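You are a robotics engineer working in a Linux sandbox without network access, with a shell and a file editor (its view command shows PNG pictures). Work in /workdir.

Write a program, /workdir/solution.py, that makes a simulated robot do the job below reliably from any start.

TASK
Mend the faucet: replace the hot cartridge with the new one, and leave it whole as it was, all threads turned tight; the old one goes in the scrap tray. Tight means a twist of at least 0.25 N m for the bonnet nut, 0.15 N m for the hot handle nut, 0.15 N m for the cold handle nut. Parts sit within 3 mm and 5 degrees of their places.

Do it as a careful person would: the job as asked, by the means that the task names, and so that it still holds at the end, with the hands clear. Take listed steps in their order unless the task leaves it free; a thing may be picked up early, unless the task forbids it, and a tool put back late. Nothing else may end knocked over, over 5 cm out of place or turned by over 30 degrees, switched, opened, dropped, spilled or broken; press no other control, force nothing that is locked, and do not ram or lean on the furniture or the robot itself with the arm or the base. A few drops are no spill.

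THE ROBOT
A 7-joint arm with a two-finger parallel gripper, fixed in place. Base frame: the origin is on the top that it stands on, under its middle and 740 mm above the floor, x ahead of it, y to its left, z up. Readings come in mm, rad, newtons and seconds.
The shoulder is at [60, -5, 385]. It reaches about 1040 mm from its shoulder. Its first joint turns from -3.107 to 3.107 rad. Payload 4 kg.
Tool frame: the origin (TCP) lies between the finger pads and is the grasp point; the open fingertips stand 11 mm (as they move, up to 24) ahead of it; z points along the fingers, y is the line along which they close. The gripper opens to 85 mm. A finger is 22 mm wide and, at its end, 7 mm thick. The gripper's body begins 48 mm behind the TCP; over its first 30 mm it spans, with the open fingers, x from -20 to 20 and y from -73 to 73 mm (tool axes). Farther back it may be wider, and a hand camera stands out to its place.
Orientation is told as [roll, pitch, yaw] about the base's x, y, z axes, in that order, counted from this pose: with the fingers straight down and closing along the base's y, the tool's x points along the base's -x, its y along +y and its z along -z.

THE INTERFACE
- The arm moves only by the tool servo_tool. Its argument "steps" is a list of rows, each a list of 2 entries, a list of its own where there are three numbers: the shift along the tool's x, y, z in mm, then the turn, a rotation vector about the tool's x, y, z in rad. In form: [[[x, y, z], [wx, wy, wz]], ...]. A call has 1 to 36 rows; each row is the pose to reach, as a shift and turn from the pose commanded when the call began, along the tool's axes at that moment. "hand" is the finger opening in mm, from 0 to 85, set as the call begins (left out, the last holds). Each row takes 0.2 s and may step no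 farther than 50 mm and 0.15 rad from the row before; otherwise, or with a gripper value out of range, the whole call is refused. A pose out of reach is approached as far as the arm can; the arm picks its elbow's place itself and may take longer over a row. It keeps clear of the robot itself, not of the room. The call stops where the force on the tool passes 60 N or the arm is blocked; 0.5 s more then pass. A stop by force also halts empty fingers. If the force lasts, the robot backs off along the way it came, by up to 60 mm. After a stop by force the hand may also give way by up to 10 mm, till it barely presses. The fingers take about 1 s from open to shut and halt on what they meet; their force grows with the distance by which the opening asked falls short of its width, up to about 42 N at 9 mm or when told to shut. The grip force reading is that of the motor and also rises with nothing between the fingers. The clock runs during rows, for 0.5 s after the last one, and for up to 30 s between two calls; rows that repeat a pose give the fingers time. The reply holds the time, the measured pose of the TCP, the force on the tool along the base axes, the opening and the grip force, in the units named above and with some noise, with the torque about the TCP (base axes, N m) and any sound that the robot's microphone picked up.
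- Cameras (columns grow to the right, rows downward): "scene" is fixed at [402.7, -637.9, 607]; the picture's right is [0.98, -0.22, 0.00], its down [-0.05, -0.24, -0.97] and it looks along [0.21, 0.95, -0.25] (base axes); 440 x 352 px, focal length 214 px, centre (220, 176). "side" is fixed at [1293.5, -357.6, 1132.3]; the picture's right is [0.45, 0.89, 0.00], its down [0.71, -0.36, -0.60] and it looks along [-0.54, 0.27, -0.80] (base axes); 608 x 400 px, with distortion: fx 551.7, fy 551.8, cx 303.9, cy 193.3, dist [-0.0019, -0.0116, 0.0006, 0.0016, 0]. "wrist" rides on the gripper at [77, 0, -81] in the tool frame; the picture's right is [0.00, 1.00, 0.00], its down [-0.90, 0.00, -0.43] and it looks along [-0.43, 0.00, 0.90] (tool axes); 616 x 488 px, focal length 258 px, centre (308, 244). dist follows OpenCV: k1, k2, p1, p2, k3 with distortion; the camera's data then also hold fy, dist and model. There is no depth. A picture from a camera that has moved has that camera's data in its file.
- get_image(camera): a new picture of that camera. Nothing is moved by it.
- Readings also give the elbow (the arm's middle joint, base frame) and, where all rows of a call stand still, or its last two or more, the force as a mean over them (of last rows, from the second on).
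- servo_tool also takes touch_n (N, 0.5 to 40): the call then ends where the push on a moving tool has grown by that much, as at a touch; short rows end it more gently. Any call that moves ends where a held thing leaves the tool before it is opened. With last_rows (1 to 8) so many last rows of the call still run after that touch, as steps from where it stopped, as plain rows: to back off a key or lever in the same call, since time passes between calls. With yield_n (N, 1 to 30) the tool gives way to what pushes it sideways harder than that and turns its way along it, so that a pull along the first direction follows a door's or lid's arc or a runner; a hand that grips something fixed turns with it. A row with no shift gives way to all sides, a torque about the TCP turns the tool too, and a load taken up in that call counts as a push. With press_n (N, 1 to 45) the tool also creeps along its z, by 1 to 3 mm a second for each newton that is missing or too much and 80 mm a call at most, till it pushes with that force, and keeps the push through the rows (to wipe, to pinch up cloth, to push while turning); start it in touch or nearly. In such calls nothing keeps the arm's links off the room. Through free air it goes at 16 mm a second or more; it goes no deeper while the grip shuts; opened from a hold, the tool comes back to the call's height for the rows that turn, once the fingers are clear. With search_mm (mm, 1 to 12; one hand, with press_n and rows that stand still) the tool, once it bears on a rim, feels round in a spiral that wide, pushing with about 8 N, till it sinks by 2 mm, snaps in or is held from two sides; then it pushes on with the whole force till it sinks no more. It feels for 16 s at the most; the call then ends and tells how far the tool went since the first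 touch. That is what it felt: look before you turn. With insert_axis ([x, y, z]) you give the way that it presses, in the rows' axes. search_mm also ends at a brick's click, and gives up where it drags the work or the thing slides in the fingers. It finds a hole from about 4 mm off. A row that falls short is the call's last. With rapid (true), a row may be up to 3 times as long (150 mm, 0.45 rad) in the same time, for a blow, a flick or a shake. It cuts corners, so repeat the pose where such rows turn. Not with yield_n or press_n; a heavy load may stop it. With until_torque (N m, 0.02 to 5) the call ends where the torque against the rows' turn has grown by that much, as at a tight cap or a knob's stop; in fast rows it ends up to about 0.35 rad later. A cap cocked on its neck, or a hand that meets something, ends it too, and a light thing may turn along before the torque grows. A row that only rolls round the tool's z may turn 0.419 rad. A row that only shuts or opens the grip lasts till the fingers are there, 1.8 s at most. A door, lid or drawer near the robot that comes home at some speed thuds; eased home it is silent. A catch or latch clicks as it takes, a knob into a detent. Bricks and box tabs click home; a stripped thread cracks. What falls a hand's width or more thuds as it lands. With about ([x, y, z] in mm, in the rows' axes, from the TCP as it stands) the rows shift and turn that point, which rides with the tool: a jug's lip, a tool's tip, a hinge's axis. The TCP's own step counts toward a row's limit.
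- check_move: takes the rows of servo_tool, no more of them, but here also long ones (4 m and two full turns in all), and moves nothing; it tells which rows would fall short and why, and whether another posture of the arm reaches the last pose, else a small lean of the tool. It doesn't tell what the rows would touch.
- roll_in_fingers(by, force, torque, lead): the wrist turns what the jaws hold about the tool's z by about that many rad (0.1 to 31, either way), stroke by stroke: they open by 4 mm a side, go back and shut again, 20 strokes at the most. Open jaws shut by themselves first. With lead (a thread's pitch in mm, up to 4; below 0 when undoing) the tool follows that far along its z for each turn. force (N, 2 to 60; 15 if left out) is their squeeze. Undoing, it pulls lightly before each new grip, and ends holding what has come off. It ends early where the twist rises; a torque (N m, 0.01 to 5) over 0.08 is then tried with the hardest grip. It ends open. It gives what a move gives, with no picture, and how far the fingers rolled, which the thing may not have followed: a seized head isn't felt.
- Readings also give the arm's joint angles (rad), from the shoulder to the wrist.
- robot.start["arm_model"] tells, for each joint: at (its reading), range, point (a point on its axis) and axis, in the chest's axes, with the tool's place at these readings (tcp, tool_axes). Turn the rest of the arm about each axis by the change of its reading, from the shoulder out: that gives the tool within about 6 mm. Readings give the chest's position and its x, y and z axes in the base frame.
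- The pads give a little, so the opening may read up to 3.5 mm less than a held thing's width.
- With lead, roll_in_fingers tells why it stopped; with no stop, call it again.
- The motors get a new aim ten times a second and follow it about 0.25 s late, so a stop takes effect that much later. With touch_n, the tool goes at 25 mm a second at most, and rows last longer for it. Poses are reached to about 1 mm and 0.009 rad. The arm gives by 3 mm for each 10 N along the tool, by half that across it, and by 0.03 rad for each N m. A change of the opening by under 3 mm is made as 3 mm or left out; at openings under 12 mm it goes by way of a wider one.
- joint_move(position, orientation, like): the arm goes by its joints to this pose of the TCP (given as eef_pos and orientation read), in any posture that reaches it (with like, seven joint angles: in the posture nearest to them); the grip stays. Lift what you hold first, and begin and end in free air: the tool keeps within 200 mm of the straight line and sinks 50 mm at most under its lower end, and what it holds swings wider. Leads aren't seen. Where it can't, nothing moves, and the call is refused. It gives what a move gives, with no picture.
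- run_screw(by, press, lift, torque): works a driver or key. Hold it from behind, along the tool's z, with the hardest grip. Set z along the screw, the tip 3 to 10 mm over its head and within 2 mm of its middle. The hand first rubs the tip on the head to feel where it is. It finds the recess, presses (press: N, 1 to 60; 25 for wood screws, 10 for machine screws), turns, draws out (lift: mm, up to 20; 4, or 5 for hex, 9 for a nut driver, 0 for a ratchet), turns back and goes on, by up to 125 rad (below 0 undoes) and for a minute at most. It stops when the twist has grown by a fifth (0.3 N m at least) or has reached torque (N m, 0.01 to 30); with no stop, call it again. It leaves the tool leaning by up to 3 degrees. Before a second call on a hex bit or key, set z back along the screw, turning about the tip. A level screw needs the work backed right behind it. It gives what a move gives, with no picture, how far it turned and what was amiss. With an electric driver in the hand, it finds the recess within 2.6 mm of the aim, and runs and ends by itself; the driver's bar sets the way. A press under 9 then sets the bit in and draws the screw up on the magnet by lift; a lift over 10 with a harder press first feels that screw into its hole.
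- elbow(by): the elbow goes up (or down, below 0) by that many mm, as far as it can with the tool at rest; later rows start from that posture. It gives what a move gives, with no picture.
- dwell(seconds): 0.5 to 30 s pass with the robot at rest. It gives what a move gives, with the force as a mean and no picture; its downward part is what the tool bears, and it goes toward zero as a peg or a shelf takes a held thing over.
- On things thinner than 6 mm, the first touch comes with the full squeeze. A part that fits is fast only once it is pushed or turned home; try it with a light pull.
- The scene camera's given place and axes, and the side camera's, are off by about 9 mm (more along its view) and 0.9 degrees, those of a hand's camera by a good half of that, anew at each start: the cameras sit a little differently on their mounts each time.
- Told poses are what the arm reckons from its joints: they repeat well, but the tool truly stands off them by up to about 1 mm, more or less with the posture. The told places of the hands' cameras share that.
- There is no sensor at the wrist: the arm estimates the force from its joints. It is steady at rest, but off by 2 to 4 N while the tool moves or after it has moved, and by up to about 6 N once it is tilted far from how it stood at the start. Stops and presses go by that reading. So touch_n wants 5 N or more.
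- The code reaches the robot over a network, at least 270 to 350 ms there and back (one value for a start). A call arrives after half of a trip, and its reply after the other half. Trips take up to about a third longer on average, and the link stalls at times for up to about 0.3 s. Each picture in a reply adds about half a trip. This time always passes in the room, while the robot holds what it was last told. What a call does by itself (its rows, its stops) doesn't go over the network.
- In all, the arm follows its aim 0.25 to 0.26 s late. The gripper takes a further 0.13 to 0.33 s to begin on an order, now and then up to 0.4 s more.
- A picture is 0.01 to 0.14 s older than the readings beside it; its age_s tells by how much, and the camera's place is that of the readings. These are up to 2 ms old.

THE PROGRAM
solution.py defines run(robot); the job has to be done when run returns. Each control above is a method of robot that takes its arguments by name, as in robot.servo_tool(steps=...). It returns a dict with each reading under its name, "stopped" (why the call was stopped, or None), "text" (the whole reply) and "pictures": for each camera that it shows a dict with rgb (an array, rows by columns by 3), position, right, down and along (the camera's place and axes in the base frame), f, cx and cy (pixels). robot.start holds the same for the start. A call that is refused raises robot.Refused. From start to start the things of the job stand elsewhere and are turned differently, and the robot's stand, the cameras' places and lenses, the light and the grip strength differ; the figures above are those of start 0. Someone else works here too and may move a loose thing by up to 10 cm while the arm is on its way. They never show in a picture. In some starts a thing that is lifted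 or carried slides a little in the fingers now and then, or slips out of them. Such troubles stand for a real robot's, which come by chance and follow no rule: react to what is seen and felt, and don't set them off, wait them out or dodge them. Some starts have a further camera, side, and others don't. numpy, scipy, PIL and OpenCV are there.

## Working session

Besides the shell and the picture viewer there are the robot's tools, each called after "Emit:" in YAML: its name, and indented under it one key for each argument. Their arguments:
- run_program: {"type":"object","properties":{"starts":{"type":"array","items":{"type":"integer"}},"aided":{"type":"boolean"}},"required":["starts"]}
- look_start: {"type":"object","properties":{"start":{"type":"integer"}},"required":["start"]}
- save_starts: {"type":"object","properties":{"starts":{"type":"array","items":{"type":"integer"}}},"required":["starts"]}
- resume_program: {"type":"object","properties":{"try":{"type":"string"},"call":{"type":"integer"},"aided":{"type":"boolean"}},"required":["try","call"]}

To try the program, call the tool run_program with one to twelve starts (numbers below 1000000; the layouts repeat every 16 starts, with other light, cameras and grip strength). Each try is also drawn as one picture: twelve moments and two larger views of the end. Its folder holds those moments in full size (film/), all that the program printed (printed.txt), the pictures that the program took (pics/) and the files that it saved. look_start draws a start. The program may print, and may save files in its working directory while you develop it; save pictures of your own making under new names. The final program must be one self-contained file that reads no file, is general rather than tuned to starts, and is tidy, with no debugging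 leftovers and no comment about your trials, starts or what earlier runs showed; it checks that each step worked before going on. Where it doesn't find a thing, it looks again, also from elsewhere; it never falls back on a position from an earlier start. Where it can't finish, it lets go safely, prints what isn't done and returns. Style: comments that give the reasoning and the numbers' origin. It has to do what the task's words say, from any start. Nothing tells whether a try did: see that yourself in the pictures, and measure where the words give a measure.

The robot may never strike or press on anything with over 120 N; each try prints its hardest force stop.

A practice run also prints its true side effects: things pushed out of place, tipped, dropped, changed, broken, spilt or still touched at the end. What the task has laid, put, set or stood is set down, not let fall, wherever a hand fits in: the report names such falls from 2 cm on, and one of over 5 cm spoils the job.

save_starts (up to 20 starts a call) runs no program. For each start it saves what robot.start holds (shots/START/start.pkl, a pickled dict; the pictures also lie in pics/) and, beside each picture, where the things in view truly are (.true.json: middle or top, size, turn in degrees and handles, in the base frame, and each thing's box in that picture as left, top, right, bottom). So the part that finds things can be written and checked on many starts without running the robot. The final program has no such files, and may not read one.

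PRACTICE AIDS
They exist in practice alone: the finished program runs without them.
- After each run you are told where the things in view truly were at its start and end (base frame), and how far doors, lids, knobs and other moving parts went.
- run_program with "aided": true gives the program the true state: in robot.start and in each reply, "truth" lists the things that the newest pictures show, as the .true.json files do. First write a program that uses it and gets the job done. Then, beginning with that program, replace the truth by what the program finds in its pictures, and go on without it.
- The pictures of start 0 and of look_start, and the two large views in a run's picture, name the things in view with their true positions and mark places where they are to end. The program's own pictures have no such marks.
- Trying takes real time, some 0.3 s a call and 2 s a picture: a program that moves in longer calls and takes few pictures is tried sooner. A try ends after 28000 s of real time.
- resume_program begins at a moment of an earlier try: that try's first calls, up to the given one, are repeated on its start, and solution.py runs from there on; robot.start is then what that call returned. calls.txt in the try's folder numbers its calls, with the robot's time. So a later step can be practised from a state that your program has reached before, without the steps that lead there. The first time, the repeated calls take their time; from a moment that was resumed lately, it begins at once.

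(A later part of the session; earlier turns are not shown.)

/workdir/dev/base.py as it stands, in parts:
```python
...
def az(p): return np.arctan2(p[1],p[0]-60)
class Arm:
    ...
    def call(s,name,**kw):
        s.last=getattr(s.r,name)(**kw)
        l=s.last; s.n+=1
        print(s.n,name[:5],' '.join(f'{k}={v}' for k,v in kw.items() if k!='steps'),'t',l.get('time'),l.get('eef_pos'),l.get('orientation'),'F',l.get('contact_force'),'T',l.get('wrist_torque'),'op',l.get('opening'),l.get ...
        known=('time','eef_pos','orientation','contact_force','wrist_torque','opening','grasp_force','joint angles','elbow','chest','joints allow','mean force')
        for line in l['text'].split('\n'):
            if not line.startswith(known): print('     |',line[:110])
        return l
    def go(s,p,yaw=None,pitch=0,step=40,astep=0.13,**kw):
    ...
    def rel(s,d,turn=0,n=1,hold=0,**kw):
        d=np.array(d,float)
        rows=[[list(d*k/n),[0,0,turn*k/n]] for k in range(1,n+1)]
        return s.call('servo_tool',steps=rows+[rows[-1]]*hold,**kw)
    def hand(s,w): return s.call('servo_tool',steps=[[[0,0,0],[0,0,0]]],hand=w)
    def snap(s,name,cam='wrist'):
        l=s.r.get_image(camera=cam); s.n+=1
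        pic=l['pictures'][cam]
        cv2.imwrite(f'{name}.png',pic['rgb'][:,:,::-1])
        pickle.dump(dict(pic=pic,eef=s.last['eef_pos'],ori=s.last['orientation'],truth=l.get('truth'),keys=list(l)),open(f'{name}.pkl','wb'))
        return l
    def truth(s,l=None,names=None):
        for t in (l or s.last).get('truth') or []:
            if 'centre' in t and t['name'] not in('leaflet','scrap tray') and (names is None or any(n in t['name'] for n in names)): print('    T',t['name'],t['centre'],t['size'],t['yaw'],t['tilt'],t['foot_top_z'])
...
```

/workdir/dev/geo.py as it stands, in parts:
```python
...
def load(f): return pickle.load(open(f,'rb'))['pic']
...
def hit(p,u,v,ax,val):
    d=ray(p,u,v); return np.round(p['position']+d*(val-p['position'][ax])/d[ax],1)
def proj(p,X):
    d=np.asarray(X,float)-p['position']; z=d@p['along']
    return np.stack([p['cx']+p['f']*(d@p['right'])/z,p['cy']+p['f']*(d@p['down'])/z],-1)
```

Emit:
resume_program:
  try: "010_start0"
  call: 164
  aided: true

```text
start 0: the program ran to its end; ended at 649 s after 37 calls; force stops 0; side effects: faucet hot bonnet is still touched; picture: runs/011_start0/film.png
truly, at the start (base frame, mm): new cartridge middle [747.0, 84.0, 40.0], turned 94.0 degrees; trim bell middle [449.0, 40.0, 83.0], turned 0.0 degrees; cross handle middle [449.0, 40.0, 121.0], turned 0.0 degrees; trim bell middle [651.0, 40.0, 83.0], turned 0.0 degrees; cross handle middle [651.0, 40.0, 121.0], turned 0.0 degrees; hot handle nut middle [449.0, 40.0, 135.0], turned 0.0 degrees; cold handle nut middle [651.0, 40.0, 135.0], turned 0.0 degrees; scrap tray inside top [894.0, 72.0, 4.0], turned 15.0 degrees
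truly, at the end (base frame, mm): new cartridge middle [449.0, 40.0, 96.0], turned 94.0 degrees; trim bell middle [529.0, 169.0, 28.0], turned -90.0 degrees; cross handle middle [429.0, 169.0, 7.0], turned 0.0 degrees; trim bell middle [651.0, 40.0, 83.0], turned 0.0 degrees; cross handle middle [651.0, 40.0, 121.0], turned 0.0 degrees; bonnet nut middle [449.0, 40.0, 84.0], turned -45.0 degrees; hot handle nut middle [330.0, 159.0, 7.0], turned 178.0 degrees; cold handle nut middle [651.0, 40.0, 135.0], turned 0.0 degrees; hot cartridge middle [866.0, 86.0, 15.0], turned 70.0 degrees; scrap tray inside top [894.0, 72.0, 4.0], turned 15.0 degrees; leaflet middle [370.0, 375.0, 133.0], turned 15.0 degrees
j7 -1.421
19 servo  t 616.3 [450.2, 39.8, 123.5] [0.002, 0.007, 1.564] F [-2.5, -2.4, 18.1] T [0.15, -0.26, 0.15] op 12.8 41.7  j7 -1.419
20 servo  t 617.9 [450.1, 39.8, 119.9] [0.002, 0.007, 1.564] F [-1.8, -2.3, 17.9] T [0.08, -0.09, 0.1] op 12.8 42.2  j7 -1.415
21 servo  t 619.6 [450.0, 39.8, 118.3] [0.002, 0.005, 1.564] F [-3.2, -2.0, 20.5] T [0.0, -0.29, 0.13] op 12.8 42.0  j7 -1.414
    T new cartridge [449.0, 40.0, 96.0] [22.0, 22.0, 79.0] 94.0 0 [56.0, 135.0]
23 servo hand=40 t 622.1 [450.0, 39.8, 118.2] [0.003, 0.005, 1.564] F [-1.6, 0.1, 0.2] T [0.05, -0.31, 0.12] op 40.4 0.0  j7 -1.412
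24 servo  t 623.8 [447.5, 39.7, 220.9] [-0.002, -0.005, 1.564] F [-2.0, -1.7, -1.7] T [0.31, -0.35, -0.03] op 40.4 0.1  j7 -1.477
25 servo hand=70 t 626.0 [629.4, 171.1, 228.7] [0.003, 0.002, 1.564] F [-1.2, -0.2, 0.3] T [0.13, -0.26, 0.0] op 70.4 0.0  j7 -1.712
26 servo  t 628.1 [629.8, 169.4, 36.9] [0.003, 0.0, 1.564] F [-0.2, -0.1, -0.2] T [0.11, 0.0, 0.0] op 70.4 0.0  j7 -1.655
27 servo  t 629.3 [630.1, 170.3, 38.4] [-0.005, 0.002, 1.564] F [-0.4, -0.2, 0.4] T [0.12, -0.13, 0.05] op 70.4 0.1  j7 -1.658
28 servo  t 630.5 [630.2, 170.5, 37.5] [0.003, 0.0, 1.564] F [-1.2, 0.0, 0.0] T [0.11, -0.25, 0.13] op 70.4 0.1  j7 -1.656
29 servo hand=0 t 632.4 [630.2, 170.5, 37.6] [0.003, 0.0, 1.564] F [-1.3, -0.1, 0.1] T [0.12, -0.25, 0.1] op 37.6 41.4  j7 -1.656
30 servo  t 634.4 [630.1, 169.0, 230.0] [0.003, 0.0, 1.564] F [-1.2, -0.9, -1.7] T [0.19, -0.16, 0.03] op 37.6 42.5  j7 -1.714
31 servo  t 636.7 [448.3, 39.6, 228.7] [0.0, -0.003, 1.564] F [0.3, -0.7, -0.3] T [0.25, -0.04, 0.05] op 37.6 41.7  j7 -1.484
32 servo  t 638.1 [449.8, 39.6, 177.9] [-0.005, 0.0, 1.565] F [-1.6, -0.6, -1.9] T [0.27, -0.25, 0.06] op 37.6 41.6  j7 -1.436
33 servo  t 639.3 [449.6, 41.0, 178.0] [0.006, 0.007, 1.567] F [-1.3, -0.9, -1.9] T [0.3, -0.27, 0.1] op 37.6 41.9  j7 -1.45
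34 servo  t 640.6 [448.7, 39.9, 178.3] [-0.005, -0.005, 1.567] F [-1.6, -1.2, -1.9] T [0.28, -0.22, -0.02] op 37.6 41.3  j7 -1.429
    T bonnet nut [448.0, 39.0, 156.0] [39.0, 39.0, 29.0] -45.0 1 [141.0, 170.0]
36 servo touch_n=6 t 648.1 [449.6, 40.5, 107.6] [-0.005, -0.003, 1.567] F [-1.7, 0.0, 0.7] T [0.21, -0.25, 0.1] op 37.6 42.5 STOP j7 -1.363
     | stopped in row 30: the force on the tool changed by as much as was asked; the commanded pose now lies on the r
    T new cartridge [449.0, 40.0, 96.0] [22.0, 22.0, 79.0] 94.0 0 [56.0, 135.0]
    T bonnet nut [449.0, 40.0, 84.0] [39.0, 39.0, 29.0] -45.0 0 [70.0, 99.0]
```

```bash
cd /workdir/runs/011_start0; head -32 printed.txt | cut -c1-150; tail -1 calls.txt
```

```text
1 servo  t 587.6 [747.5, 84.8, 62.2] [0.002, 0.004, 1.567] F [-1.0, -1.6, -2.3] T [0.34, -0.14, 0.04] op 50.4 0.0  j7 -1.588
2 servo  t 588.9 [746.2, 83.8, 61.6] [0.0, -0.005, 1.576] F [-1.0, -1.6, -0.8] T [0.4, -0.09, -0.02] op 50.4 0.0  j7 -1.573
3 servo  t 590.2 [747.3, 83.6, 62.3] [0.002, 0.004, 1.567] F [-1.0, -1.8, -1.3] T [0.44, -0.19, 0.02] op 50.4 0.1  j7 -1.588
4 servo hand=0 t 592.2 [747.4, 83.7, 62.3] [0.002, 0.004, 1.567] F [-1.0, -1.8, -1.3] T [0.45, -0.2, 0.01] op 12.8 42.2  j7 -1.588
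5 servo  t 594.3 [746.2, 83.9, 230.7] [-0.005, 0.002, 1.566] F [-1.1, -1.1, -1.8] T [0.29, -0.15, 0.05] op 12.8 41.6  j7 -1.614
    T new cartridge [746.0, 84.0, 208.0] [22.0, 22.0, 79.0] 94.0 0 [168.0, 247.0]
7 servo  t 597.5 [448.8, 39.8, 229.8] [0.0, -0.002, 1.566] F [-0.1, 0.8, -0.9] T [0.11, -0.06, 0.0] op 12.8 42.0  j7 -1.485
8 servo  t 599.2 [449.3, 39.7, 147.1] [-0.002, -0.002, 1.566] F [-1.6, -0.1, -0.1] T [0.11, -0.3, 0.06] op 12.8 42.2  j7 -1.428
9 servo  t 600.4 [449.3, 40.0, 148.5] [-0.002, -0.002, 1.566] F [-1.8, -0.1, -0.4] T [0.18, -0.34, 0.01] op 12.8 42.1  j7 -1.429
10 servo  t 601.7 [448.6, 40.4, 148.1] [0.0, 0.007, 1.566] F [-2.2, -0.4, -0.9] T [0.25, -0.39, -0.02] op 12.8 41.9  j7 -1.442
    T new cartridge [448.0, 41.0, 125.0] [22.0, 22.0, 79.0] 94.0 0 [86.0, 165.0]
12 servo touch_n=6 t 605.8 [449.4, 39.7, 133.0] [-0.002, 0.009, 1.566] F [-1.0, -0.5, -0.1] T [0.19, -0.38, 0.15] op 12.8 41.6 STOP j7 -1.428
     | stopped in row 13: the force on the tool changed by as much as was asked; the commanded pose now lies on the r
    T new cartridge [449.0, 41.0, 110.0] [22.0, 22.0, 79.0] 94.0 0 [71.0, 150.0]
14 servo  t 607.9 [449.6, 39.7, 133.0] [0.003, 0.007, 1.564] F [-1.1, -0.9, 6.3] T [0.09, -0.34, 0.16] op 12.8 42.0  j7 -1.428
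15 servo  t 609.6 [449.6, 40.0, 132.3] [0.005, 0.007, 1.564] F [-2.3, -1.3, 11.7] T [0.17, -0.25, 0.17] op 12.8 41.6  j7 -1.426
16 servo  t 611.3 [449.8, 40.1, 129.6] [0.005, 0.007, 1.564] F [-1.8, -1.4, 12.6] T [0.25, -0.22, 0.14] op 12.8 41.8  j7 -1.424
17 servo  t 612.9 [450.0, 39.8, 127.3] [0.005, 0.007, 1.564] F [-2.3, -1.3, 13.7] T [0.12, -0.26, 0.12] op 12.8 41.6  j7 -1.422
18 servo  t 614.6 [449.9, 39.7, 126.1] [0.002, 0.007, 1.564] F [-2.7, -1.7, 18.3] T [0.17, -0.23, 0.17] op 12.8 41.7  j7 -1.421
19 servo  t 616.3 [450.2, 39.8, 123.5] [0.002, 0.007, 1.564] F [-2.5, -2.4, 18.1] T [0.15, -0.26, 0.15] op 12.8 41.7  j7 -1.419
20 servo  t 617.9 [450.1, 39.8, 119.9] [0.002, 0.007, 1.564] F [-1.8, -2.3, 17.9] T [0.08, -0.09, 0.1] op 12.8 42.2  j7 -1.415
21 servo  t 619.6 [450.0, 39.8, 118.3] [0.002, 0.005, 1.564] F [-3.2, -2.0, 20.5] T [0.0, -0.29, 0.13] op 12.8 42.0  j7 -1.414
    T new cartridge [449.0, 40.0, 96.0] [22.0, 22.0, 79.0] 94.0 0 [56.0, 135.0]
23 servo hand=40 t 622.1 [450.0, 39.8, 118.2] [0.003, 0.005, 1.564] F [-1.6, 0.1, 0.2] T [0.05, -0.31, 0.12] op 40.4 0.0  j7 -1.412
24 servo  t 623.8 [447.5, 39.7, 220.9] [-0.002, -0.005, 1.564] F [-2.0, -1.7, -1.7] T [0.31, -0.35, -0.03] op 40.4 0.1  j7 -1.477
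25 servo hand=70 t 626.0 [629.4, 171.1, 228.7] [0.003, 0.002, 1.564] F [-1.2, -0.2, 0.3] T [0.13, -0.26, 0.0] op 70.4 0.0  j7 -1.712
26 servo  t 628.1 [629.8, 169.4, 36.9] [0.003, 0.0, 1.564] F [-0.2, -0.1, -0.2] T [0.11, 0.0, 0.0] op 70.4 0.0  j7 -1.655
27 servo  t 629.3 [630.1, 170.3, 38.4] [-0.005, 0.002, 1.564] F [-0.4, -0.2, 0.4] T [0.12, -0.13, 0.05] op 70.4 0.1  j7 -1.658
28 servo  t 630.5 [630.2, 170.5, 37.5] [0.003, 0.0, 1.564] F [-1.2, 0.0, 0.0] T [0.11, -0.25, 0.13] op 70.4 0.1  j7 -1.656
29 servo hand=0 t 632.4 [630.2, 170.5, 37.6] [0.003, 0.0, 1.564] F [-1.3, -0.1, 0.1] T [0.12, -0.25, 0.1] op 37.6 41.4  j7 -1.656
30 servo  t 634.4 [630.1, 169.0, 230.0] [0.003, 0.0, 1.564] F [-1.2, -0.9, -1.7] T [0.19, -0.16, 0.03] op 37.6 42.5  j7 -1.714
31 servo  t 636.7 [448.3, 39.6, 228.7] [0.0, -0.003, 1.564] F [0.3, -0.7, -0.3] T [0.25, -0.04, 0.05] op 37.6 41.7  j7 -1.484
201 648.5 s get_image
```

```bash
cd /workdir; cat dev/base.py > solution.py && cat >> solution.py <<'EOF'
def run(robot):
    a=Arm(robot)
    for i in range(3):
        l=a.call('roll_in_fingers',by=20,force=30,lead=1.5,torque=0.5)
        a.truth(a.snap(f'o{i}'),['bonnet','new'])
        if l['stopped']: break
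    a.go([449,40,101],-np.pi/2,hand=55)
    a.hand(0)
    for i in range(12):
        a.rel([0,0,0],0.04,n=1,hold=2)
    a.truth(a.snap(f'o5'),['bonnet','new'])
EOF
```

```text
(no output)
```

Emit:
resume_program:
  try: "011_start0"
  call: 201
  aided: true

```text
start 0: the program ran to its end; ended at 812 s after 19 calls; force stops 0; side effects: faucet hot bonnet is still touched; picture: runs/012_start0/film.png
truly, at the start (base frame, mm): new cartridge middle [747.0, 84.0, 40.0], turned 94.0 degrees; trim bell middle [449.0, 40.0, 83.0], turned 0.0 degrees; cross handle middle [449.0, 40.0, 121.0], turned 0.0 degrees; trim bell middle [651.0, 40.0, 83.0], turned 0.0 degrees; cross handle middle [651.0, 40.0, 121.0], turned 0.0 degrees; hot handle nut middle [449.0, 40.0, 135.0], turned 0.0 degrees; cold handle nut middle [651.0, 40.0, 135.0], turned 0.0 degrees; scrap tray inside top [894.0, 72.0, 4.0], turned 15.0 degrees
truly, at the end (base frame, mm): new cartridge middle [449.0, 40.0, 96.0], turned 94.0 degrees; trim bell middle [529.0, 169.0, 28.0], turned -90.0 degrees; cross handle middle [429.0, 169.0, 7.0], turned 0.0 degrees; trim bell middle [651.0, 40.0, 83.0], turned 0.0 degrees; cross handle middle [651.0, 40.0, 121.0], turned 0.0 degrees; bonnet nut middle [449.0, 40.0, 79.0], turned -57.0 degrees; hot handle nut middle [330.0, 159.0, 7.0], turned 178.0 degrees; cold handle nut middle [651.0, 40.0, 135.0], turned 0.0 degrees; hot cartridge middle [866.0, 86.0, 15.0], turned 70.0 degrees; scrap tray inside top [894.0, 72.0, 4.0], turned 15.0 degrees; leaflet middle [370.0, 375.0, 133.0], turned 15.0 degrees
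dge [449.0, 40.0, 96.0] [22.0, 22.0, 79.0] 94.0 0 [56.0, 135.0]
    T bonnet nut [449.0, 40.0, 81.0] [39.0, 39.0, 29.0] -165.0 0 [66.0, 95.0]
3 roll_ by=20 force=30 lead=1.5 torque=0.5 t 786.1 [449.8, 39.3, 104.5] [-0.009, -0.009, 2.47] F [-2.4, -0.7, -1.3] T [0.23, -0.32, 0.09] op 57.2 0.0 STOP j7 -0.478
     | fingers rolled: 10.542
     | strokes: 6
     | stopped: the twist at the wrist rose to the torque asked for
    T new cartridge [449.0, 40.0, 96.0] [22.0, 22.0, 79.0] 94.0 0 [56.0, 135.0]
    T bonnet nut [449.0, 40.0, 79.0] [39.0, 39.0, 29.0] -54.0 0 [64.0, 93.0]
5 servo hand=55 t 791.3 [448.7, 39.8, 101.1] [0.0, 0.002, -1.564] F [-1.6, 0.7, -0.7] T [0.02, -0.29, 0.08] op 54.0 0.1  j7 0.937
6 servo hand=0 t 793.4 [449.5, 40.1, 101.3] [0.003, 0.002, -1.567] F [1.3, -0.4, 0.0] T [-0.04, 0.0, 0.02] op 38.8 40.2  j7 0.934
7 servo  t 794.9 [449.6, 40.5, 101.3] [-0.002, 0.005, -1.599] F [-1.1, 1.8, -0.2] T [-0.02, -0.35, 0.22] op 38.4 39.9  j7 0.92
8 servo  t 796.4 [449.6, 40.2, 101.3] [0.0, 0.002, -1.648] F [1.0, 0.8, -0.5] T [0.0, -0.16, 0.03] op 38.4 38.8  j7 0.883
9 servo  t 797.8 [449.6, 40.5, 101.3] [0.003, 0.003, -1.689] F [2.1, 0.3, -0.3] T [-0.06, -0.16, 0.13] op 38.0 37.5  j7 0.852
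10 servo  t 799.2 [449.6, 40.2, 101.2] [0.0, 0.005, -1.717] F [0.7, 2.6, -0.5] T [0.12, -0.27, 0.38] op 37.6 37.4  j7 0.84
11 servo  t 800.6 [449.6, 40.4, 101.2] [0.002, 0.001, -1.75] F [1.8, 0.9, -0.1] T [0.05, -0.41, 0.52] op 37.6 37.0  j7 0.812
12 servo  t 802.1 [449.7, 40.6, 101.4] [0.003, 0.004, -1.784] F [2.4, 1.3, -0.5] T [0.12, -0.2, 0.68] op 38.0 37.4  j7 0.791
13 servo  t 803.5 [449.7, 40.3, 101.4] [0.002, -0.003, -1.825] F [2.7, 0.2, -1.0] T [0.17, -0.28, 0.49] op 38.4 38.5  j7 0.757
14 servo  t 805.0 [449.7, 40.6, 101.4] [0.005, -0.002, -1.873] F [2.6, 0.2, -0.4] T [0.22, 0.05, 0.56] op 38.4 39.5  j7 0.724
15 servo  t 806.4 [449.6, 40.1, 101.3] [0.004, 0.0, -1.909] F [2.2, 0.6, -0.2] T [0.13, 0.01, 0.55] op 38.8 39.6  j7 0.703
16 servo  t 807.9 [449.6, 40.1, 101.2] [0.005, 0.002, -1.957] F [1.6, 0.0, -0.2] T [0.22, -0.15, 0.52] op 38.8 41.3  j7 0.672
17 servo  t 809.4 [449.5, 40.1, 100.9] [0.002, 0.002, -1.992] F [1.3, 0.0, -0.6] T [-0.07, -0.61, 0.35] op 38.8 40.8  j7 0.651
18 servo  t 810.8 [449.5, 40.1, 100.8] [0.002, 0.002, -2.037] F [1.6, -0.5, -0.7] T [0.15, -0.25, 0.5] op 38.8 41.6  j7 0.623
    T new cartridge [449.0, 40.0, 96.0] [22.0, 22.0, 79.0] 94.0 0 [56.0, 135.0]
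    T bonnet nut [449.0, 40.0, 79.0] [39.0, 39.0, 29.0] -57.0 0 [64.0, 93.0]
```

```bash
cd /workdir/runs/012_start0; head -18 printed.txt | cut -c1-190; tail -1 calls.txt
```

```text
1 roll_ by=20 force=30 lead=1.5 torque=0.5 t 715.8 [449.4, 39.2, 104.9] [0.005, -0.003, -0.529] F [-0.7, -0.6, 0.4] T [0.27, -0.23, 0.11] op 57.2 0.2  j7 -2.772
     | fingers rolled: 14.661
     | strokes: 6
    T new cartridge [449.0, 40.0, 96.0] [22.0, 22.0, 79.0] 94.0 0 [56.0, 135.0]
    T bonnet nut [449.0, 40.0, 81.0] [39.0, 39.0, 29.0] -165.0 0 [66.0, 95.0]
3 roll_ by=20 force=30 lead=1.5 torque=0.5 t 786.1 [449.8, 39.3, 104.5] [-0.009, -0.009, 2.47] F [-2.4, -0.7, -1.3] T [0.23, -0.32, 0.09] op 57.2 0.0 STOP j7 -0.478
     | fingers rolled: 10.542
     | strokes: 6
     | stopped: the twist at the wrist rose to the torque asked for
    T new cartridge [449.0, 40.0, 96.0] [22.0, 22.0, 79.0] 94.0 0 [56.0, 135.0]
    T bonnet nut [449.0, 40.0, 79.0] [39.0, 39.0, 29.0] -54.0 0 [64.0, 93.0]
5 servo hand=55 t 791.3 [448.7, 39.8, 101.1] [0.0, 0.002, -1.564] F [-1.6, 0.7, -0.7] T [0.02, -0.29, 0.08] op 54.0 0.1  j7 0.937
6 servo hand=0 t 793.4 [449.5, 40.1, 101.3] [0.003, 0.002, -1.567] F [1.3, -0.4, 0.0] T [-0.04, 0.0, 0.02] op 38.8 40.2  j7 0.934
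7 servo  t 794.9 [449.6, 40.5, 101.3] [-0.002, 0.005, -1.599] F [-1.1, 1.8, -0.2] T [-0.02, -0.35, 0.22] op 38.4 39.9  j7 0.92
8 servo  t 796.4 [449.6, 40.2, 101.3] [0.0, 0.002, -1.648] F [1.0, 0.8, -0.5] T [0.0, -0.16, 0.03] op 38.4 38.8  j7 0.883
9 servo  t 797.8 [449.6, 40.5, 101.3] [0.003, 0.003, -1.689] F [2.1, 0.3, -0.3] T [-0.06, -0.16, 0.13] op 38.0 37.5  j7 0.852
10 servo  t 799.2 [449.6, 40.2, 101.2] [0.0, 0.005, -1.717] F [0.7, 2.6, -0.5] T [0.12, -0.27, 0.38] op 37.6 37.4  j7 0.84
11 servo  t 800.6 [449.6, 40.4, 101.2] [0.002, 0.001, -1.75] F [1.8, 0.9, -0.1] T [0.05, -0.41, 0.52] op 37.6 37.0  j7 0.812
220 811.2 s get_image
```

```bash
cd /workdir
cat dev/base.py > solution.py && cat >> solution.py <<'EOF'
def run(robot):
    a=Arm(robot)
    a.hand(60)
    a.go([449,40,230],np.pi/2,hand=85)
    a.go([529.5,169.5,230])
    a.go([529.5,169.5,46])
    a.hand(0)
    a.go([529.5,169.5,230])
    a.go([449,40,230])
    a.go([449,40,185])
    a.rel([0,0,90],n=36,touch_n=6)
    a.hand(85)
    a.truth(a.snap('j0'),['bell'])
    a.go([449,40,230],2.358)
    a.go([429.5,169.5,230],hand=70)
    a.go([429.5,169.5,25])
    a.hand(0)
    a.go([429.5,169.5,230])
    a.go([449,40,230])
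    a.go([449,40,163])
    a.rel([0,0,30],n=20,touch_n=6)
    a.truth(a.snap('j1'),['cross'])
    for i in range(2): a.rel([0,0,2],n=1,hold=2)
    a.truth(a.snap('j2'),['cross'])
    for i in range(4): a.rel([0,0,0],0.04,n=1,hold=2)
    a.truth(a.snap('j3'),['cross','new'])
    a.rel([0,0,0],-0.16,n=2,hold=2)
    a.truth(a.snap('j4'),['cross','new'])
EOF
```

```text
(no output)
```

Emit:
resume_program:
  try: "012_start0"
  call: 220
  aided: true

```text
start 0: the program ran to its end; ended at 872 s after 30 calls; force stops 0; side effects: faucet hot handle is still touched; picture: runs/013_start0/film.png
truly, at the start (base frame, mm): new cartridge middle [747.0, 84.0, 40.0], turned 94.0 degrees; trim bell middle [449.0, 40.0, 83.0], turned 0.0 degrees; cross handle middle [449.0, 40.0, 121.0], turned 0.0 degrees; trim bell middle [651.0, 40.0, 83.0], turned 0.0 degrees; cross handle middle [651.0, 40.0, 121.0], turned 0.0 degrees; hot handle nut middle [449.0, 40.0, 135.0], turned 0.0 degrees; cold handle nut middle [651.0, 40.0, 135.0], turned 0.0 degrees; scrap tray inside top [894.0, 72.0, 4.0], turned 15.0 degrees
truly, at the end (base frame, mm): new cartridge middle [449.0, 40.0, 95.0], turned 94.0 degrees; trim bell middle [449.0, 40.0, 83.0], turned -90.0 degrees; cross handle middle [450.0, 41.0, 121.0], turned 0.0 degrees; trim bell middle [651.0, 40.0, 83.0], turned 0.0 degrees; cross handle middle [651.0, 40.0, 121.0], turned 0.0 degrees; bonnet nut middle [449.0, 40.0, 78.0], turned -57.0 degrees; hot handle nut middle [330.0, 159.0, 7.0], turned 178.0 degrees; cold handle nut middle [651.0, 40.0, 135.0], turned 0.0 degrees; hot cartridge middle [866.0, 86.0, 15.0], turned 70.0 degrees; scrap tray inside top [894.0, 72.0, 4.0], turned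 15.0 degrees; leaflet middle [370.0, 375.0, 133.0], turned 15.0 degrees
0.06] op 70.0 0.1  j7 -0.96
15 servo hand=0 t 849.0 [430.0, 170.5, 25.6] [-0.002, 0.002, 2.358] F [-1.6, -1.3, 1.2] T [0.2, -0.26, 0.11] op 31.2 42.5  j7 -0.96
16 servo  t 851.2 [429.6, 168.7, 230.0] [-0.004, -0.005, 2.356] F [-0.5, -0.8, -1.7] T [0.14, -0.08, 0.02] op 31.2 41.6  j7 -1.051
17 servo  t 853.1 [449.0, 39.2, 229.6] [0.003, -0.002, 2.358] F [-0.3, 1.2, 0.3] T [-0.07, -0.06, -0.04] op 31.2 41.9  j7 -0.723
18 servo  t 854.6 [449.5, 40.7, 163.6] [-0.002, 0.007, 2.358] F [-1.8, -2.0, -0.4] T [0.31, -0.22, 0.07] op 31.2 41.8  j7 -0.677
19 servo touch_n=6 t 859.3 [449.9, 40.3, 139.9] [-0.002, 0.005, 2.36] F [-0.8, -1.1, 0.2] T [0.12, -0.05, 0.11] op 31.2 41.8 STOP j7 -0.658
     | stopped in row 19: the force on the tool changed by as much as was asked; the commanded pose now lies on the r
    T cross handle [449.0, 41.0, 121.0] [60.0, 60.0, 14.0] 0.0 0 [114.0, 128.0]
    T cross handle [651.0, 40.0, 121.0] [60.0, 60.0, 14.0] 0.0 0 [114.0, 128.0]
21 servo  t 861.3 [449.9, 40.3, 139.9] [-0.002, 0.005, 2.36] F [-1.8, -1.2, 4.6] T [0.15, -0.01, 0.11] op 31.2 41.3  j7 -0.658
22 servo  t 862.8 [450.0, 40.3, 139.9] [-0.002, 0.005, 2.36] F [-2.9, -1.4, 9.4] T [0.17, 0.04, 0.13] op 31.2 42.2  j7 -0.656
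    T cross handle [450.0, 41.0, 121.0] [60.0, 60.0, 14.0] 0.0 0 [114.0, 128.0]
    T cross handle [651.0, 40.0, 121.0] [60.0, 60.0, 14.0] 0.0 0 [114.0, 128.0]
24 servo  t 864.8 [450.2, 40.1, 139.9] [-0.002, 0.002, 2.318] F [-2.7, -1.3, 10.1] T [0.07, -0.03, 0.08] op 31.2 42.2  j7 -0.682
25 servo  t 866.2 [450.2, 39.9, 139.9] [-0.003, 0.004, 2.278] F [-2.9, -1.7, 9.0] T [0.2, -0.17, 0.0] op 31.2 41.7  j7 -0.709
26 servo  t 867.7 [450.1, 39.9, 139.9] [-0.005, 0.003, 2.241] F [-2.0, -1.8, 9.1] T [0.18, -0.11, 0.0] op 31.2 41.7  j7 -0.735
27 servo  t 869.2 [450.1, 40.0, 139.9] [-0.005, 0.005, 2.199] F [-2.6, -2.7, 8.2] T [0.07, -0.12, 0.04] op 31.2 41.7  j7 -0.764
    T new cartridge [449.0, 40.0, 95.0] [22.0, 22.0, 79.0] 94.0 0 [56.0, 135.0]
    T cross handle [450.0, 40.0, 121.0] [60.0, 60.0, 14.0] -9.0 0 [114.0, 128.0]
    T cross handle [651.0, 40.0, 121.0] [60.0, 60.0, 14.0] 0.0 0 [114.0, 128.0]
29 servo  t 871.3 [450.2, 40.1, 139.8] [-0.002, 0.002, 2.354] F [-2.5, -0.7, 9.1] T [-0.04, -0.22, 0.09] op 31.2 41.8  j7 -0.656
    T new cartridge [449.0, 40.0, 95.0] [22.0, 22.0, 79.0] 94.0 0 [56.0, 135.0]
    T cross handle [450.0, 41.0, 121.0] [60.0, 60.0, 14.0] 0.0 0 [114.0, 128.0]
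    T cross handle [651.0, 40.0, 121.0] [60.0, 60.0, 14.0] 0.0 0 [114.0, 128.0]
```

```bash
cd /workdir/runs/013_start0; grep -v '^[0-9]* servo  t' printed.txt | cut -c1-150 | head -16; tail -1 calls.txt
```

```text
1 servo hand=60 t 813.0 [448.5, 40.3, 100.9] [0.002, 0.002, -2.049] F [-1.7, -0.1, -1.8] T [0.16, -0.24, 0.02] op 60.0 0.2  j7 0.614
2 servo hand=85 t 818.3 [450.1, 40.5, 230.8] [0.005, -0.003, 1.573] F [-1.4, -0.6, -2.0] T [0.25, -0.18, 0.03] op 85.2 0.1  j7 -1.365
5 servo hand=0 t 824.7 [529.7, 169.6, 46.5] [-0.002, -0.002, 1.573] F [-1.7, -0.9, -0.1] T [0.11, -0.35, -0.03] op 48.0 41.2  j7 -1.499
9 servo touch_n=6 t 838.0 [449.3, 40.2, 101.5] [0.002, 0.0, 1.573] F [0.5, -0.5, 0.3] T [0.19, 0.13, 0.17] op 48.0 41.4 STOP j7 -1.192
     | stopped in row 36: the force on the tool changed by as much as was asked; the commanded pose now lies on the r
10 servo hand=85 t 839.9 [449.3, 40.2, 101.5] [0.002, 0.0, 1.573] F [0.6, -0.5, -0.1] T [0.17, 0.14, 0.16] op 85.2 0.1  j7 -1.192
    T trim bell [449.0, 40.0, 83.0] [48.0, 48.0, 55.0] -90.0 0 [55.0, 110.0]
    T trim bell [651.0, 40.0, 83.0] [48.0, 48.0, 55.0] 0.0 0 [55.0, 110.0]
13 servo hand=70 t 844.7 [429.6, 169.3, 229.3] [0.007, 0.0, 2.356] F [-0.4, 0.0, -1.1] T [0.1, -0.19, 0.08] op 70.0 0.1  j7 -1.075
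15 servo hand=0 t 849.0 [430.0, 170.5, 25.6] [-0.002, 0.002, 2.358] F [-1.6, -1.3, 1.2] T [0.2, -0.26, 0.11] op 31.2 42.5  j7 -0.96
19 servo touch_n=6 t 859.3 [449.9, 40.3, 139.9] [-0.002, 0.005, 2.36] F [-0.8, -1.1, 0.2] T [0.12, -0.05, 0.11] op 31.2 41.8 STOP j7 -0.658
     | stopped in row 19: the force on the tool changed by as much as was asked; the commanded pose now lies on the r
    T cross handle [449.0, 41.0, 121.0] [60.0, 60.0, 14.0] 0.0 0 [114.0, 128.0]
    T cross handle [651.0, 40.0, 121.0] [60.0, 60.0, 14.0] 0.0 0 [114.0, 128.0]
    T cross handle [450.0, 41.0, 121.0] [60.0, 60.0, 14.0] 0.0 0 [114.0, 128.0]
    T cross handle [651.0, 40.0, 121.0] [60.0, 60.0, 14.0] 0.0 0 [114.0, 128.0]
250 871.7 s get_image
```

```bash
cd /workdir
cat dev/base.py > solution.py && cat >> solution.py <<'EOF'
def run(robot):
    a=Arm(robot)
    a.rel([0,0,-3],n=1,hold=1)
    a.hand(70)
    a.go([449,40,230],np.pi/2)
    a.go([330,159.5,230],hand=45)
    a.go([330,159.5,26])
    a.hand(0)
    a.go([330,159.5,230])
    a.go([449,40,230])
    a.go([449,40,200],2.6+np.pi+az([449,40]))
    a.go([449,40,170])
    a.rel([0,0,15],n=15,touch_n=6)
    a.truth(a.snap('j1'),['hot h','cross'])
    for s in range(7):
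        rows=[[[0,0,0.8*0.4*k/6.283],[0,0,0.4*k]] for k in range(1,14)]
        l=a.call('servo_tool',steps=rows,until_torque=0.25)
        a.truth(a.snap(f'j2{s}'),['hot h','cross'])
        if l['stopped']: break
        a.hand(36)
        rows=[[[0,0,0],[0,0,-0.4*k]] for k in range(1,14)]
        a.call('servo_tool',steps=rows)
        a.hand(0)
    for i in range(8): a.rel([0,0,0],0.04,n=1,hold=2)
    a.truth(a.snap('j3'),['hot h','cross'])
EOF
```

```text
(no output)
```

Emit:
resume_program:
  try: "013_start0"
  call: 250
  aided: true

```text
start 0: the program ran to its end; ended at 975 s after 44 calls; force stops 0; side effects: faucet hot finial is still touched; picture: runs/014_start0/film.png
truly, at the start (base frame, mm): new cartridge middle [747.0, 84.0, 40.0], turned 94.0 degrees; trim bell middle [449.0, 40.0, 83.0], turned 0.0 degrees; cross handle middle [449.0, 40.0, 121.0], turned 0.0 degrees; trim bell middle [651.0, 40.0, 83.0], turned 0.0 degrees; cross handle middle [651.0, 40.0, 121.0], turned 0.0 degrees; hot handle nut middle [449.0, 40.0, 135.0], turned 0.0 degrees; cold handle nut middle [651.0, 40.0, 135.0], turned 0.0 degrees; scrap tray inside top [894.0, 72.0, 4.0], turned 15.0 degrees
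truly, at the end (base frame, mm): trim bell middle [449.0, 40.0, 83.0], turned -90.0 degrees; cross handle middle [449.0, 41.0, 121.0], turned 0.0 degrees; cold cartridge middle [651.0, 40.0, 96.0], turned 0.0 degrees; trim bell middle [651.0, 40.0, 83.0], turned 0.0 degrees; cross handle middle [651.0, 40.0, 121.0], turned 0.0 degrees; bonnet nut middle [449.0, 40.0, 78.0], turned -57.0 degrees; hot handle nut middle [449.0, 40.0, 135.0], turned 48.0 degrees; cold handle nut middle [651.0, 40.0, 135.0], turned 0.0 degrees; hot cartridge middle [866.0, 86.0, 15.0], turned 70.0 degrees; scrap tray inside top [894.0, 72.0, 4.0], turned 15.0 degrees; leaflet middle [370.0, 375.0, 133.0], turned 15.0 degrees
948.6 [450.0, 39.8, 155.5] [0.0, -0.007, 0.639] F [0.3, -2.7, 2.0] T [0.38, -0.15, -0.02] op 24.8 41.5  j7 -1.66
    T cross handle [449.0, 41.0, 121.0] [60.0, 60.0, 14.0] 0.0 0 [114.0, 128.0]
    T cross handle [651.0, 40.0, 121.0] [60.0, 60.0, 14.0] 0.0 0 [114.0, 128.0]
    T hot handle nut [449.0, 40.0, 135.0] [25.0, 25.0, 14.0] -48.0 0 [128.0, 143.0]
31 servo hand=36 t 950.6 [449.0, 40.3, 154.5] [0.0, 0.0, 0.644] F [-1.6, 0.1, -0.4] T [0.19, -0.19, 0.12] op 35.6 0.1  j7 -1.663
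32 servo  t 955.2 [449.7, 39.9, 155.3] [0.002, -0.002, -0.436] F [-0.9, 0.3, -1.1] T [0.03, -0.16, -0.06] op 35.6 0.1  j7 1.621
33 servo hand=0 t 956.8 [449.3, 40.3, 154.9] [0.0, 0.0, -0.442] F [-0.2, 1.1, -0.7] T [0.09, -0.16, -0.01] op 24.8 41.6  j7 1.618
34 servo until_torque=0.25 t 961.9 [449.6, 40.0, 154.3] [-0.004, 0.002, 1.33] F [-1.3, 0.1, 0.5] T [0.12, -0.28, -0.15] op 24.4 41.8 STOP j7 -1.391
     | stopped in row 12: the torque grew by the amount asked; the commanded pose is now the measured one
    T cross handle [449.0, 41.0, 121.0] [60.0, 60.0, 14.0] 0.0 0 [114.0, 128.0]
    T cross handle [651.0, 40.0, 121.0] [60.0, 60.0, 14.0] 0.0 0 [114.0, 128.0]
    T hot handle nut [449.0, 40.0, 135.0] [25.0, 25.0, 14.0] 61.0 0 [128.0, 142.0]
36 servo  t 963.9 [449.6, 40.0, 154.3] [-0.003, 0.002, 1.302] F [-1.7, -0.1, -0.6] T [0.06, -0.37, 0.33] op 24.4 41.3  j7 -1.412
37 servo  t 965.3 [449.7, 40.0, 154.3] [-0.003, 0.001, 1.262] F [-1.0, -0.5, -0.4] T [0.22, -0.28, 0.14] op 24.4 41.9  j7 -1.443
38 servo  t 966.8 [449.7, 40.1, 154.3] [-0.003, 0.0, 1.225] F [-1.6, 0.2, 0.1] T [0.03, -0.38, 0.22] op 24.4 42.2  j7 -1.47
39 servo  t 968.2 [449.7, 40.0, 154.4] [-0.003, 0.0, 1.182] F [-2.1, 0.6, -0.6] T [0.07, -0.19, 0.26] op 24.4 41.6  j7 -1.501
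40 servo  t 969.7 [449.8, 40.1, 154.4] [-0.003, 0.0, 1.145] F [-2.1, 0.2, 0.0] T [0.08, -0.23, 0.36] op 24.4 41.6  j7 -1.531
41 servo  t 971.1 [449.8, 40.1, 154.4] [-0.002, 0.0, 1.105] F [-0.8, 0.4, -0.6] T [0.01, -0.29, 0.31] op 24.4 41.8  j7 -1.56
42 servo  t 972.6 [449.9, 40.1, 154.4] [-0.001, -0.002, 1.065] F [-1.6, -0.1, -0.3] T [0.09, -0.37, 0.43] op 24.4 42.0  j7 -1.59
43 servo  t 974.1 [449.9, 40.2, 154.4] [-0.002, -0.002, 1.026] F [-1.8, -0.6, -0.4] T [0.11, -0.46, 0.42] op 24.4 42.2  j7 -1.62
    T cross handle [449.0, 41.0, 121.0] [60.0, 60.0, 14.0] 0.0 0 [114.0, 128.0]
    T cross handle [651.0, 40.0, 121.0] [60.0, 60.0, 14.0] 0.0 0 [114.0, 128.0]
    T hot handle nut [449.0, 40.0, 135.0] [25.0, 25.0, 14.0] 48.0 0 [128.0, 142.0]
```

```bash
cd /workdir/runs/014_start0; grep -v '651.0' printed.txt | cut -c1-150 | sed -n 9,50p; tail -1 calls.txt
```

```text
9 servo  t 893.5 [449.3, 40.7, 209.5] [0.005, 0.0, -1.864] F [0.2, 0.1, -1.8] T [0.21, -0.04, 0.03] op 24.8 42.2  j7 1.002
10 servo  t 896.8 [448.7, 39.9, 200.3] [0.0, 0.002, -0.438] F [-1.5, -0.7, -0.6] T [0.18, -0.23, 0.08] op 24.8 42.1  j7 2.135
11 servo  t 898.0 [448.6, 39.5, 169.9] [0.0, 0.0, -0.438] F [-1.4, -0.9, 0.3] T [0.18, -0.29, 0.06] op 24.8 42.2  j7 2.084
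12 servo touch_n=6 t 901.6 [450.0, 39.8, 157.8] [0.0, 0.0, -0.44] F [-1.2, -0.5, 0.9] T [0.19, -0.28, 0.06] op 24.8 42.3 STOP j7 2.065
     | stopped in row 14: the force on the tool changed by as much as was asked; the commanded pose now lies on the r
    T cross handle [449.0, 41.0, 121.0] [60.0, 60.0, 14.0] 0.0 0 [114.0, 128.0]
    T hot handle nut [449.0, 40.0, 138.0] [25.0, 25.0, 14.0] 63.0 0 [131.0, 145.0]
14 servo until_torque=0.25 t 906.9 [450.1, 39.7, 157.5] [-0.002, 0.0, 0.646] F [-0.6, -2.7, -1.7] T [0.3, -0.34, 0.04] op 24.8 42.1  j7 -1.529
    T cross handle [449.0, 41.0, 121.0] [60.0, 60.0, 14.0] 0.0 0 [114.0, 128.0]
    T hot handle nut [449.0, 40.0, 137.0] [25.0, 25.0, 14.0] 125.0 0 [130.0, 145.0]
16 servo hand=36 t 908.8 [449.6, 40.1, 157.5] [-0.002, 0.0, 0.647] F [-2.4, -0.8, -0.4] T [0.22, -0.37, -0.01] op 36.0 0.2  j7 -1.527
17 servo  t 913.4 [449.9, 39.4, 157.6] [0.0, 0.0, -0.438] F [-0.8, -0.7, -2.1] T [0.21, -0.17, 0.05] op 36.0 0.1  j7 1.693
18 servo hand=0 t 915.0 [450.0, 39.8, 157.4] [0.0, 0.0, -0.436] F [-0.5, -0.4, -2.0] T [0.36, -0.2, 0.01] op 24.8 41.9  j7 1.695
19 servo until_torque=0.25 t 919.7 [450.2, 39.8, 157.0] [0.002, -0.002, 0.644] F [-0.5, -0.5, 1.4] T [0.08, -0.32, 0.05] op 24.8 42.1  j7 -1.672
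    T cross handle [449.0, 41.0, 121.0] [60.0, 60.0, 14.0] 0.0 0 [114.0, 128.0]
    T hot handle nut [449.0, 40.0, 137.0] [25.0, 25.0, 14.0] -173.0 0 [130.0, 144.0]
21 servo hand=36 t 921.6 [449.3, 40.0, 156.4] [0.002, -0.002, 0.644] F [-2.6, -0.1, -0.5] T [0.16, -0.39, -0.02] op 36.0 0.1  j7 -1.669
22 servo  t 926.2 [449.4, 39.2, 156.2] [0.0, 0.0, -0.433] F [-0.7, 0.5, -0.4] T [0.11, -0.12, 0.02] op 36.0 0.1  j7 1.646
23 servo hand=0 t 927.8 [449.0, 40.2, 156.0] [0.0, 0.0, -0.437] F [0.1, 1.3, -0.1] T [0.07, -0.15, 0.05] op 24.8 42.4  j7 1.641
24 servo until_torque=0.25 t 932.4 [449.6, 39.4, 155.8] [0.0, -0.004, 0.641] F [-0.2, -1.9, -1.3] T [0.07, -0.13, 0.02] op 24.8 41.8  j7 -1.616
    T cross handle [449.0, 41.0, 121.0] [60.0, 60.0, 14.0] 0.0 0 [114.0, 128.0]
    T hot handle nut [449.0, 40.0, 136.0] [25.0, 25.0, 14.0] -111.0 0 [129.0, 143.0]
26 servo hand=36 t 934.4 [449.6, 39.4, 155.8] [0.0, -0.004, 0.644] F [-0.3, -0.5, -1.3] T [0.12, -0.09, 0.03] op 36.0 0.1  j7 -1.613
27 servo  t 938.9 [449.5, 39.5, 155.7] [0.0, -0.002, -0.438] F [-0.9, -0.4, -0.8] T [0.16, -0.15, -0.08] op 36.0 0.1  j7 1.667
28 servo hand=0 t 940.5 [449.8, 39.8, 155.8] [0.0, -0.002, -0.438] F [0.0, 0.4, -0.9] T [0.2, -0.08, -0.1] op 24.8 41.9  j7 1.669
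29 servo until_torque=0.25 t 948.6 [450.0, 39.8, 155.5] [0.0, -0.007, 0.639] F [0.3, -2.7, 2.0] T [0.38, -0.15, -0.02] op 24.8 41.5  j7 -1.66
    T cross handle [449.0, 41.0, 121.0] [60.0, 60.0, 14.0] 0.0 0 [114.0, 128.0]
    T hot handle nut [449.0, 40.0, 135.0] [25.0, 25.0, 14.0] -48.0 0 [128.0, 143.0]
31 servo hand=36 t 950.6 [449.0, 40.3, 154.5] [0.0, 0.0, 0.644] F [-1.6, 0.1, -0.4] T [0.19, -0.19, 0.12] op 35.6 0.1  j7 -1.663
32 servo  t 955.2 [449.7, 39.9, 155.3] [0.002, -0.002, -0.436] F [-0.9, 0.3, -1.1] T [0.03, -0.16, -0.06] op 35.6 0.1  j7 1.621
33 servo hand=0 t 956.8 [449.3, 40.3, 154.9] [0.0, 0.0, -0.442] F [-0.2, 1.1, -0.7] T [0.09, -0.16, -0.01] op 24.8 41.6  j7 1.618
34 servo until_torque=0.25 t 961.9 [449.6, 40.0, 154.3] [-0.004, 0.002, 1.33] F [-1.3, 0.1, 0.5] T [0.12, -0.28, -0.15] op 24.4 41.8 STOP j7 -1.391
     | stopped in row 12: the torque grew by the amount asked; the commanded pose is now the measured one
    T cross handle [449.0, 41.0, 121.0] [60.0, 60.0, 14.0] 0.0 0 [114.0, 128.0]
    T hot handle nut [449.0, 40.0, 135.0] [25.0, 25.0, 14.0] 61.0 0 [128.0, 142.0]
36 servo  t 963.9 [449.6, 40.0, 154.3] [-0.003, 0.002, 1.302] F [-1.7, -0.1, -0.6] T [0.06, -0.37, 0.33] op 24.4 41.3  j7 -1.412
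37 servo  t 965.3 [449.7, 40.0, 154.3] [-0.003, 0.001, 1.262] F [-1.0, -0.5, -0.4] T [0.22, -0.28, 0.14] op 24.4 41.9  j7 -1.443
38 servo  t 966.8 [449.7, 40.1, 154.3] [-0.003, 0.0, 1.225] F [-1.6, 0.2, 0.1] T [0.03, -0.38, 0.22] op 24.4 42.2  j7 -1.47
39 servo  t 968.2 [449.7, 40.0, 154.4] [-0.003, 0.0, 1.182] F [-2.1, 0.6, -0.6] T [0.07, -0.19, 0.26] op 24.4 41.6  j7 -1.501
40 servo  t 969.7 [449.8, 40.1, 154.4] [-0.003, 0.0, 1.145] F [-2.1, 0.2, 0.0] T [0.08, -0.23, 0.36] op 24.4 41.6  j7 -1.531
41 servo  t 971.1 [449.8, 40.1, 154.4] [-0.002, 0.0, 1.105] F [-0.8, 0.4, -0.6] T [0.01, -0.29, 0.31] op 24.4 41.8  j7 -1.56
42 servo  t 972.6 [449.9, 40.1, 154.4] [-0.001, -0.002, 1.065] F [-1.6, -0.1, -0.3] T [0.09, -0.37, 0.43] op 24.4 42.0  j7 -1.59
294 974.4 s get_image
```

```bash
cd /workdir
cat > dev/truth.py <<'EOF'
import json,glob,pickle,numpy as np
def things(i):
    out={}
    for f in glob.glob(f'/workdir/shots/{i}/pics/*.true.json'):
        for t in json.load(open(f))['things']:
            out.setdefault(t['name'],t)
    return out
def start(i): return pickle.load(open(f'/workdir/shots/{i}/start.pkl','rb'))
EOF
cd dev; python3 - <<'EOF'
from truth import *; from geo import *; import cv2
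ims=[]
for i in range(16):
    T=things(i); s=start(i)
    h=np.array(T['hot handle nut']['centre']); a=np.radians(T['hot handle nut']['yaw'])
    X,Y=np.meshgrid(np.arange(-600,840,3),np.arange(700,-260,-3))
    P=np.stack([h[0]+X*np.cos(a)-Y*np.sin(a),h[1]+X*np.sin(a)+Y*np.cos(a),0*X],-1)
    out=np.zeros(X.shape+(3,),np.uint8)
    for c in ('scene','side'):
        p=s['pictures'][c]; uv=proj(p,P).astype(np.float32)
        im=cv2.remap(p['rgb'][:,:,::-1].copy(),uv[...,0],uv[...,1],cv2.INTER_LINEAR)
        m=(im.sum(2)>0)&((P-p['position'])@p['along']>0); out[m]=im[m]
    def px(q):
        d=np.array(q[:2])-h[:2]; x=d[0]*np.cos(a)+d[1]*np.sin(a); y=-d[0]*np.sin(a)+d[1]*np.cos(a); return int((x+600)/3),int((700-y)/3)
    cv2.circle(out,px([60,0]),int(730/3),(255,0,0),1);cv2.circle(out,px([60,0]),int(250/3),(255,0,0),1)
    cv2.circle(out,px(h),3,(0,0,255),-1)
    cv2.line(out,(0,int((700+130)/3)),(480,int((700+130)/3)),(0,255,255),1)
    if 'leaflet' in T:
        L=T['leaflet']; b=np.radians(L['yaw'])
        q=[px(np.array(L['centre'][:2])+sx*210*np.array([np.cos(b),np.sin(b)])+sy*96*np.array([-np.sin(b),np.cos(b)])) for sx,sy in((1,1),(1,-1),(-1,-1),(-1,1))]
        cv2.polylines(out,[np.array(q)],True,(0,255,0),1)
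    cv2.putText(out,str(i),(5,20),0,0.7,(0,255,0),2); ims.append(out)
cv2.imwrite('/tmp/a.png',np.vstack([np.hstack(ims[r*4:r*4+4]) for r in range(4)]))
EOF
```

```text
(no output)
```

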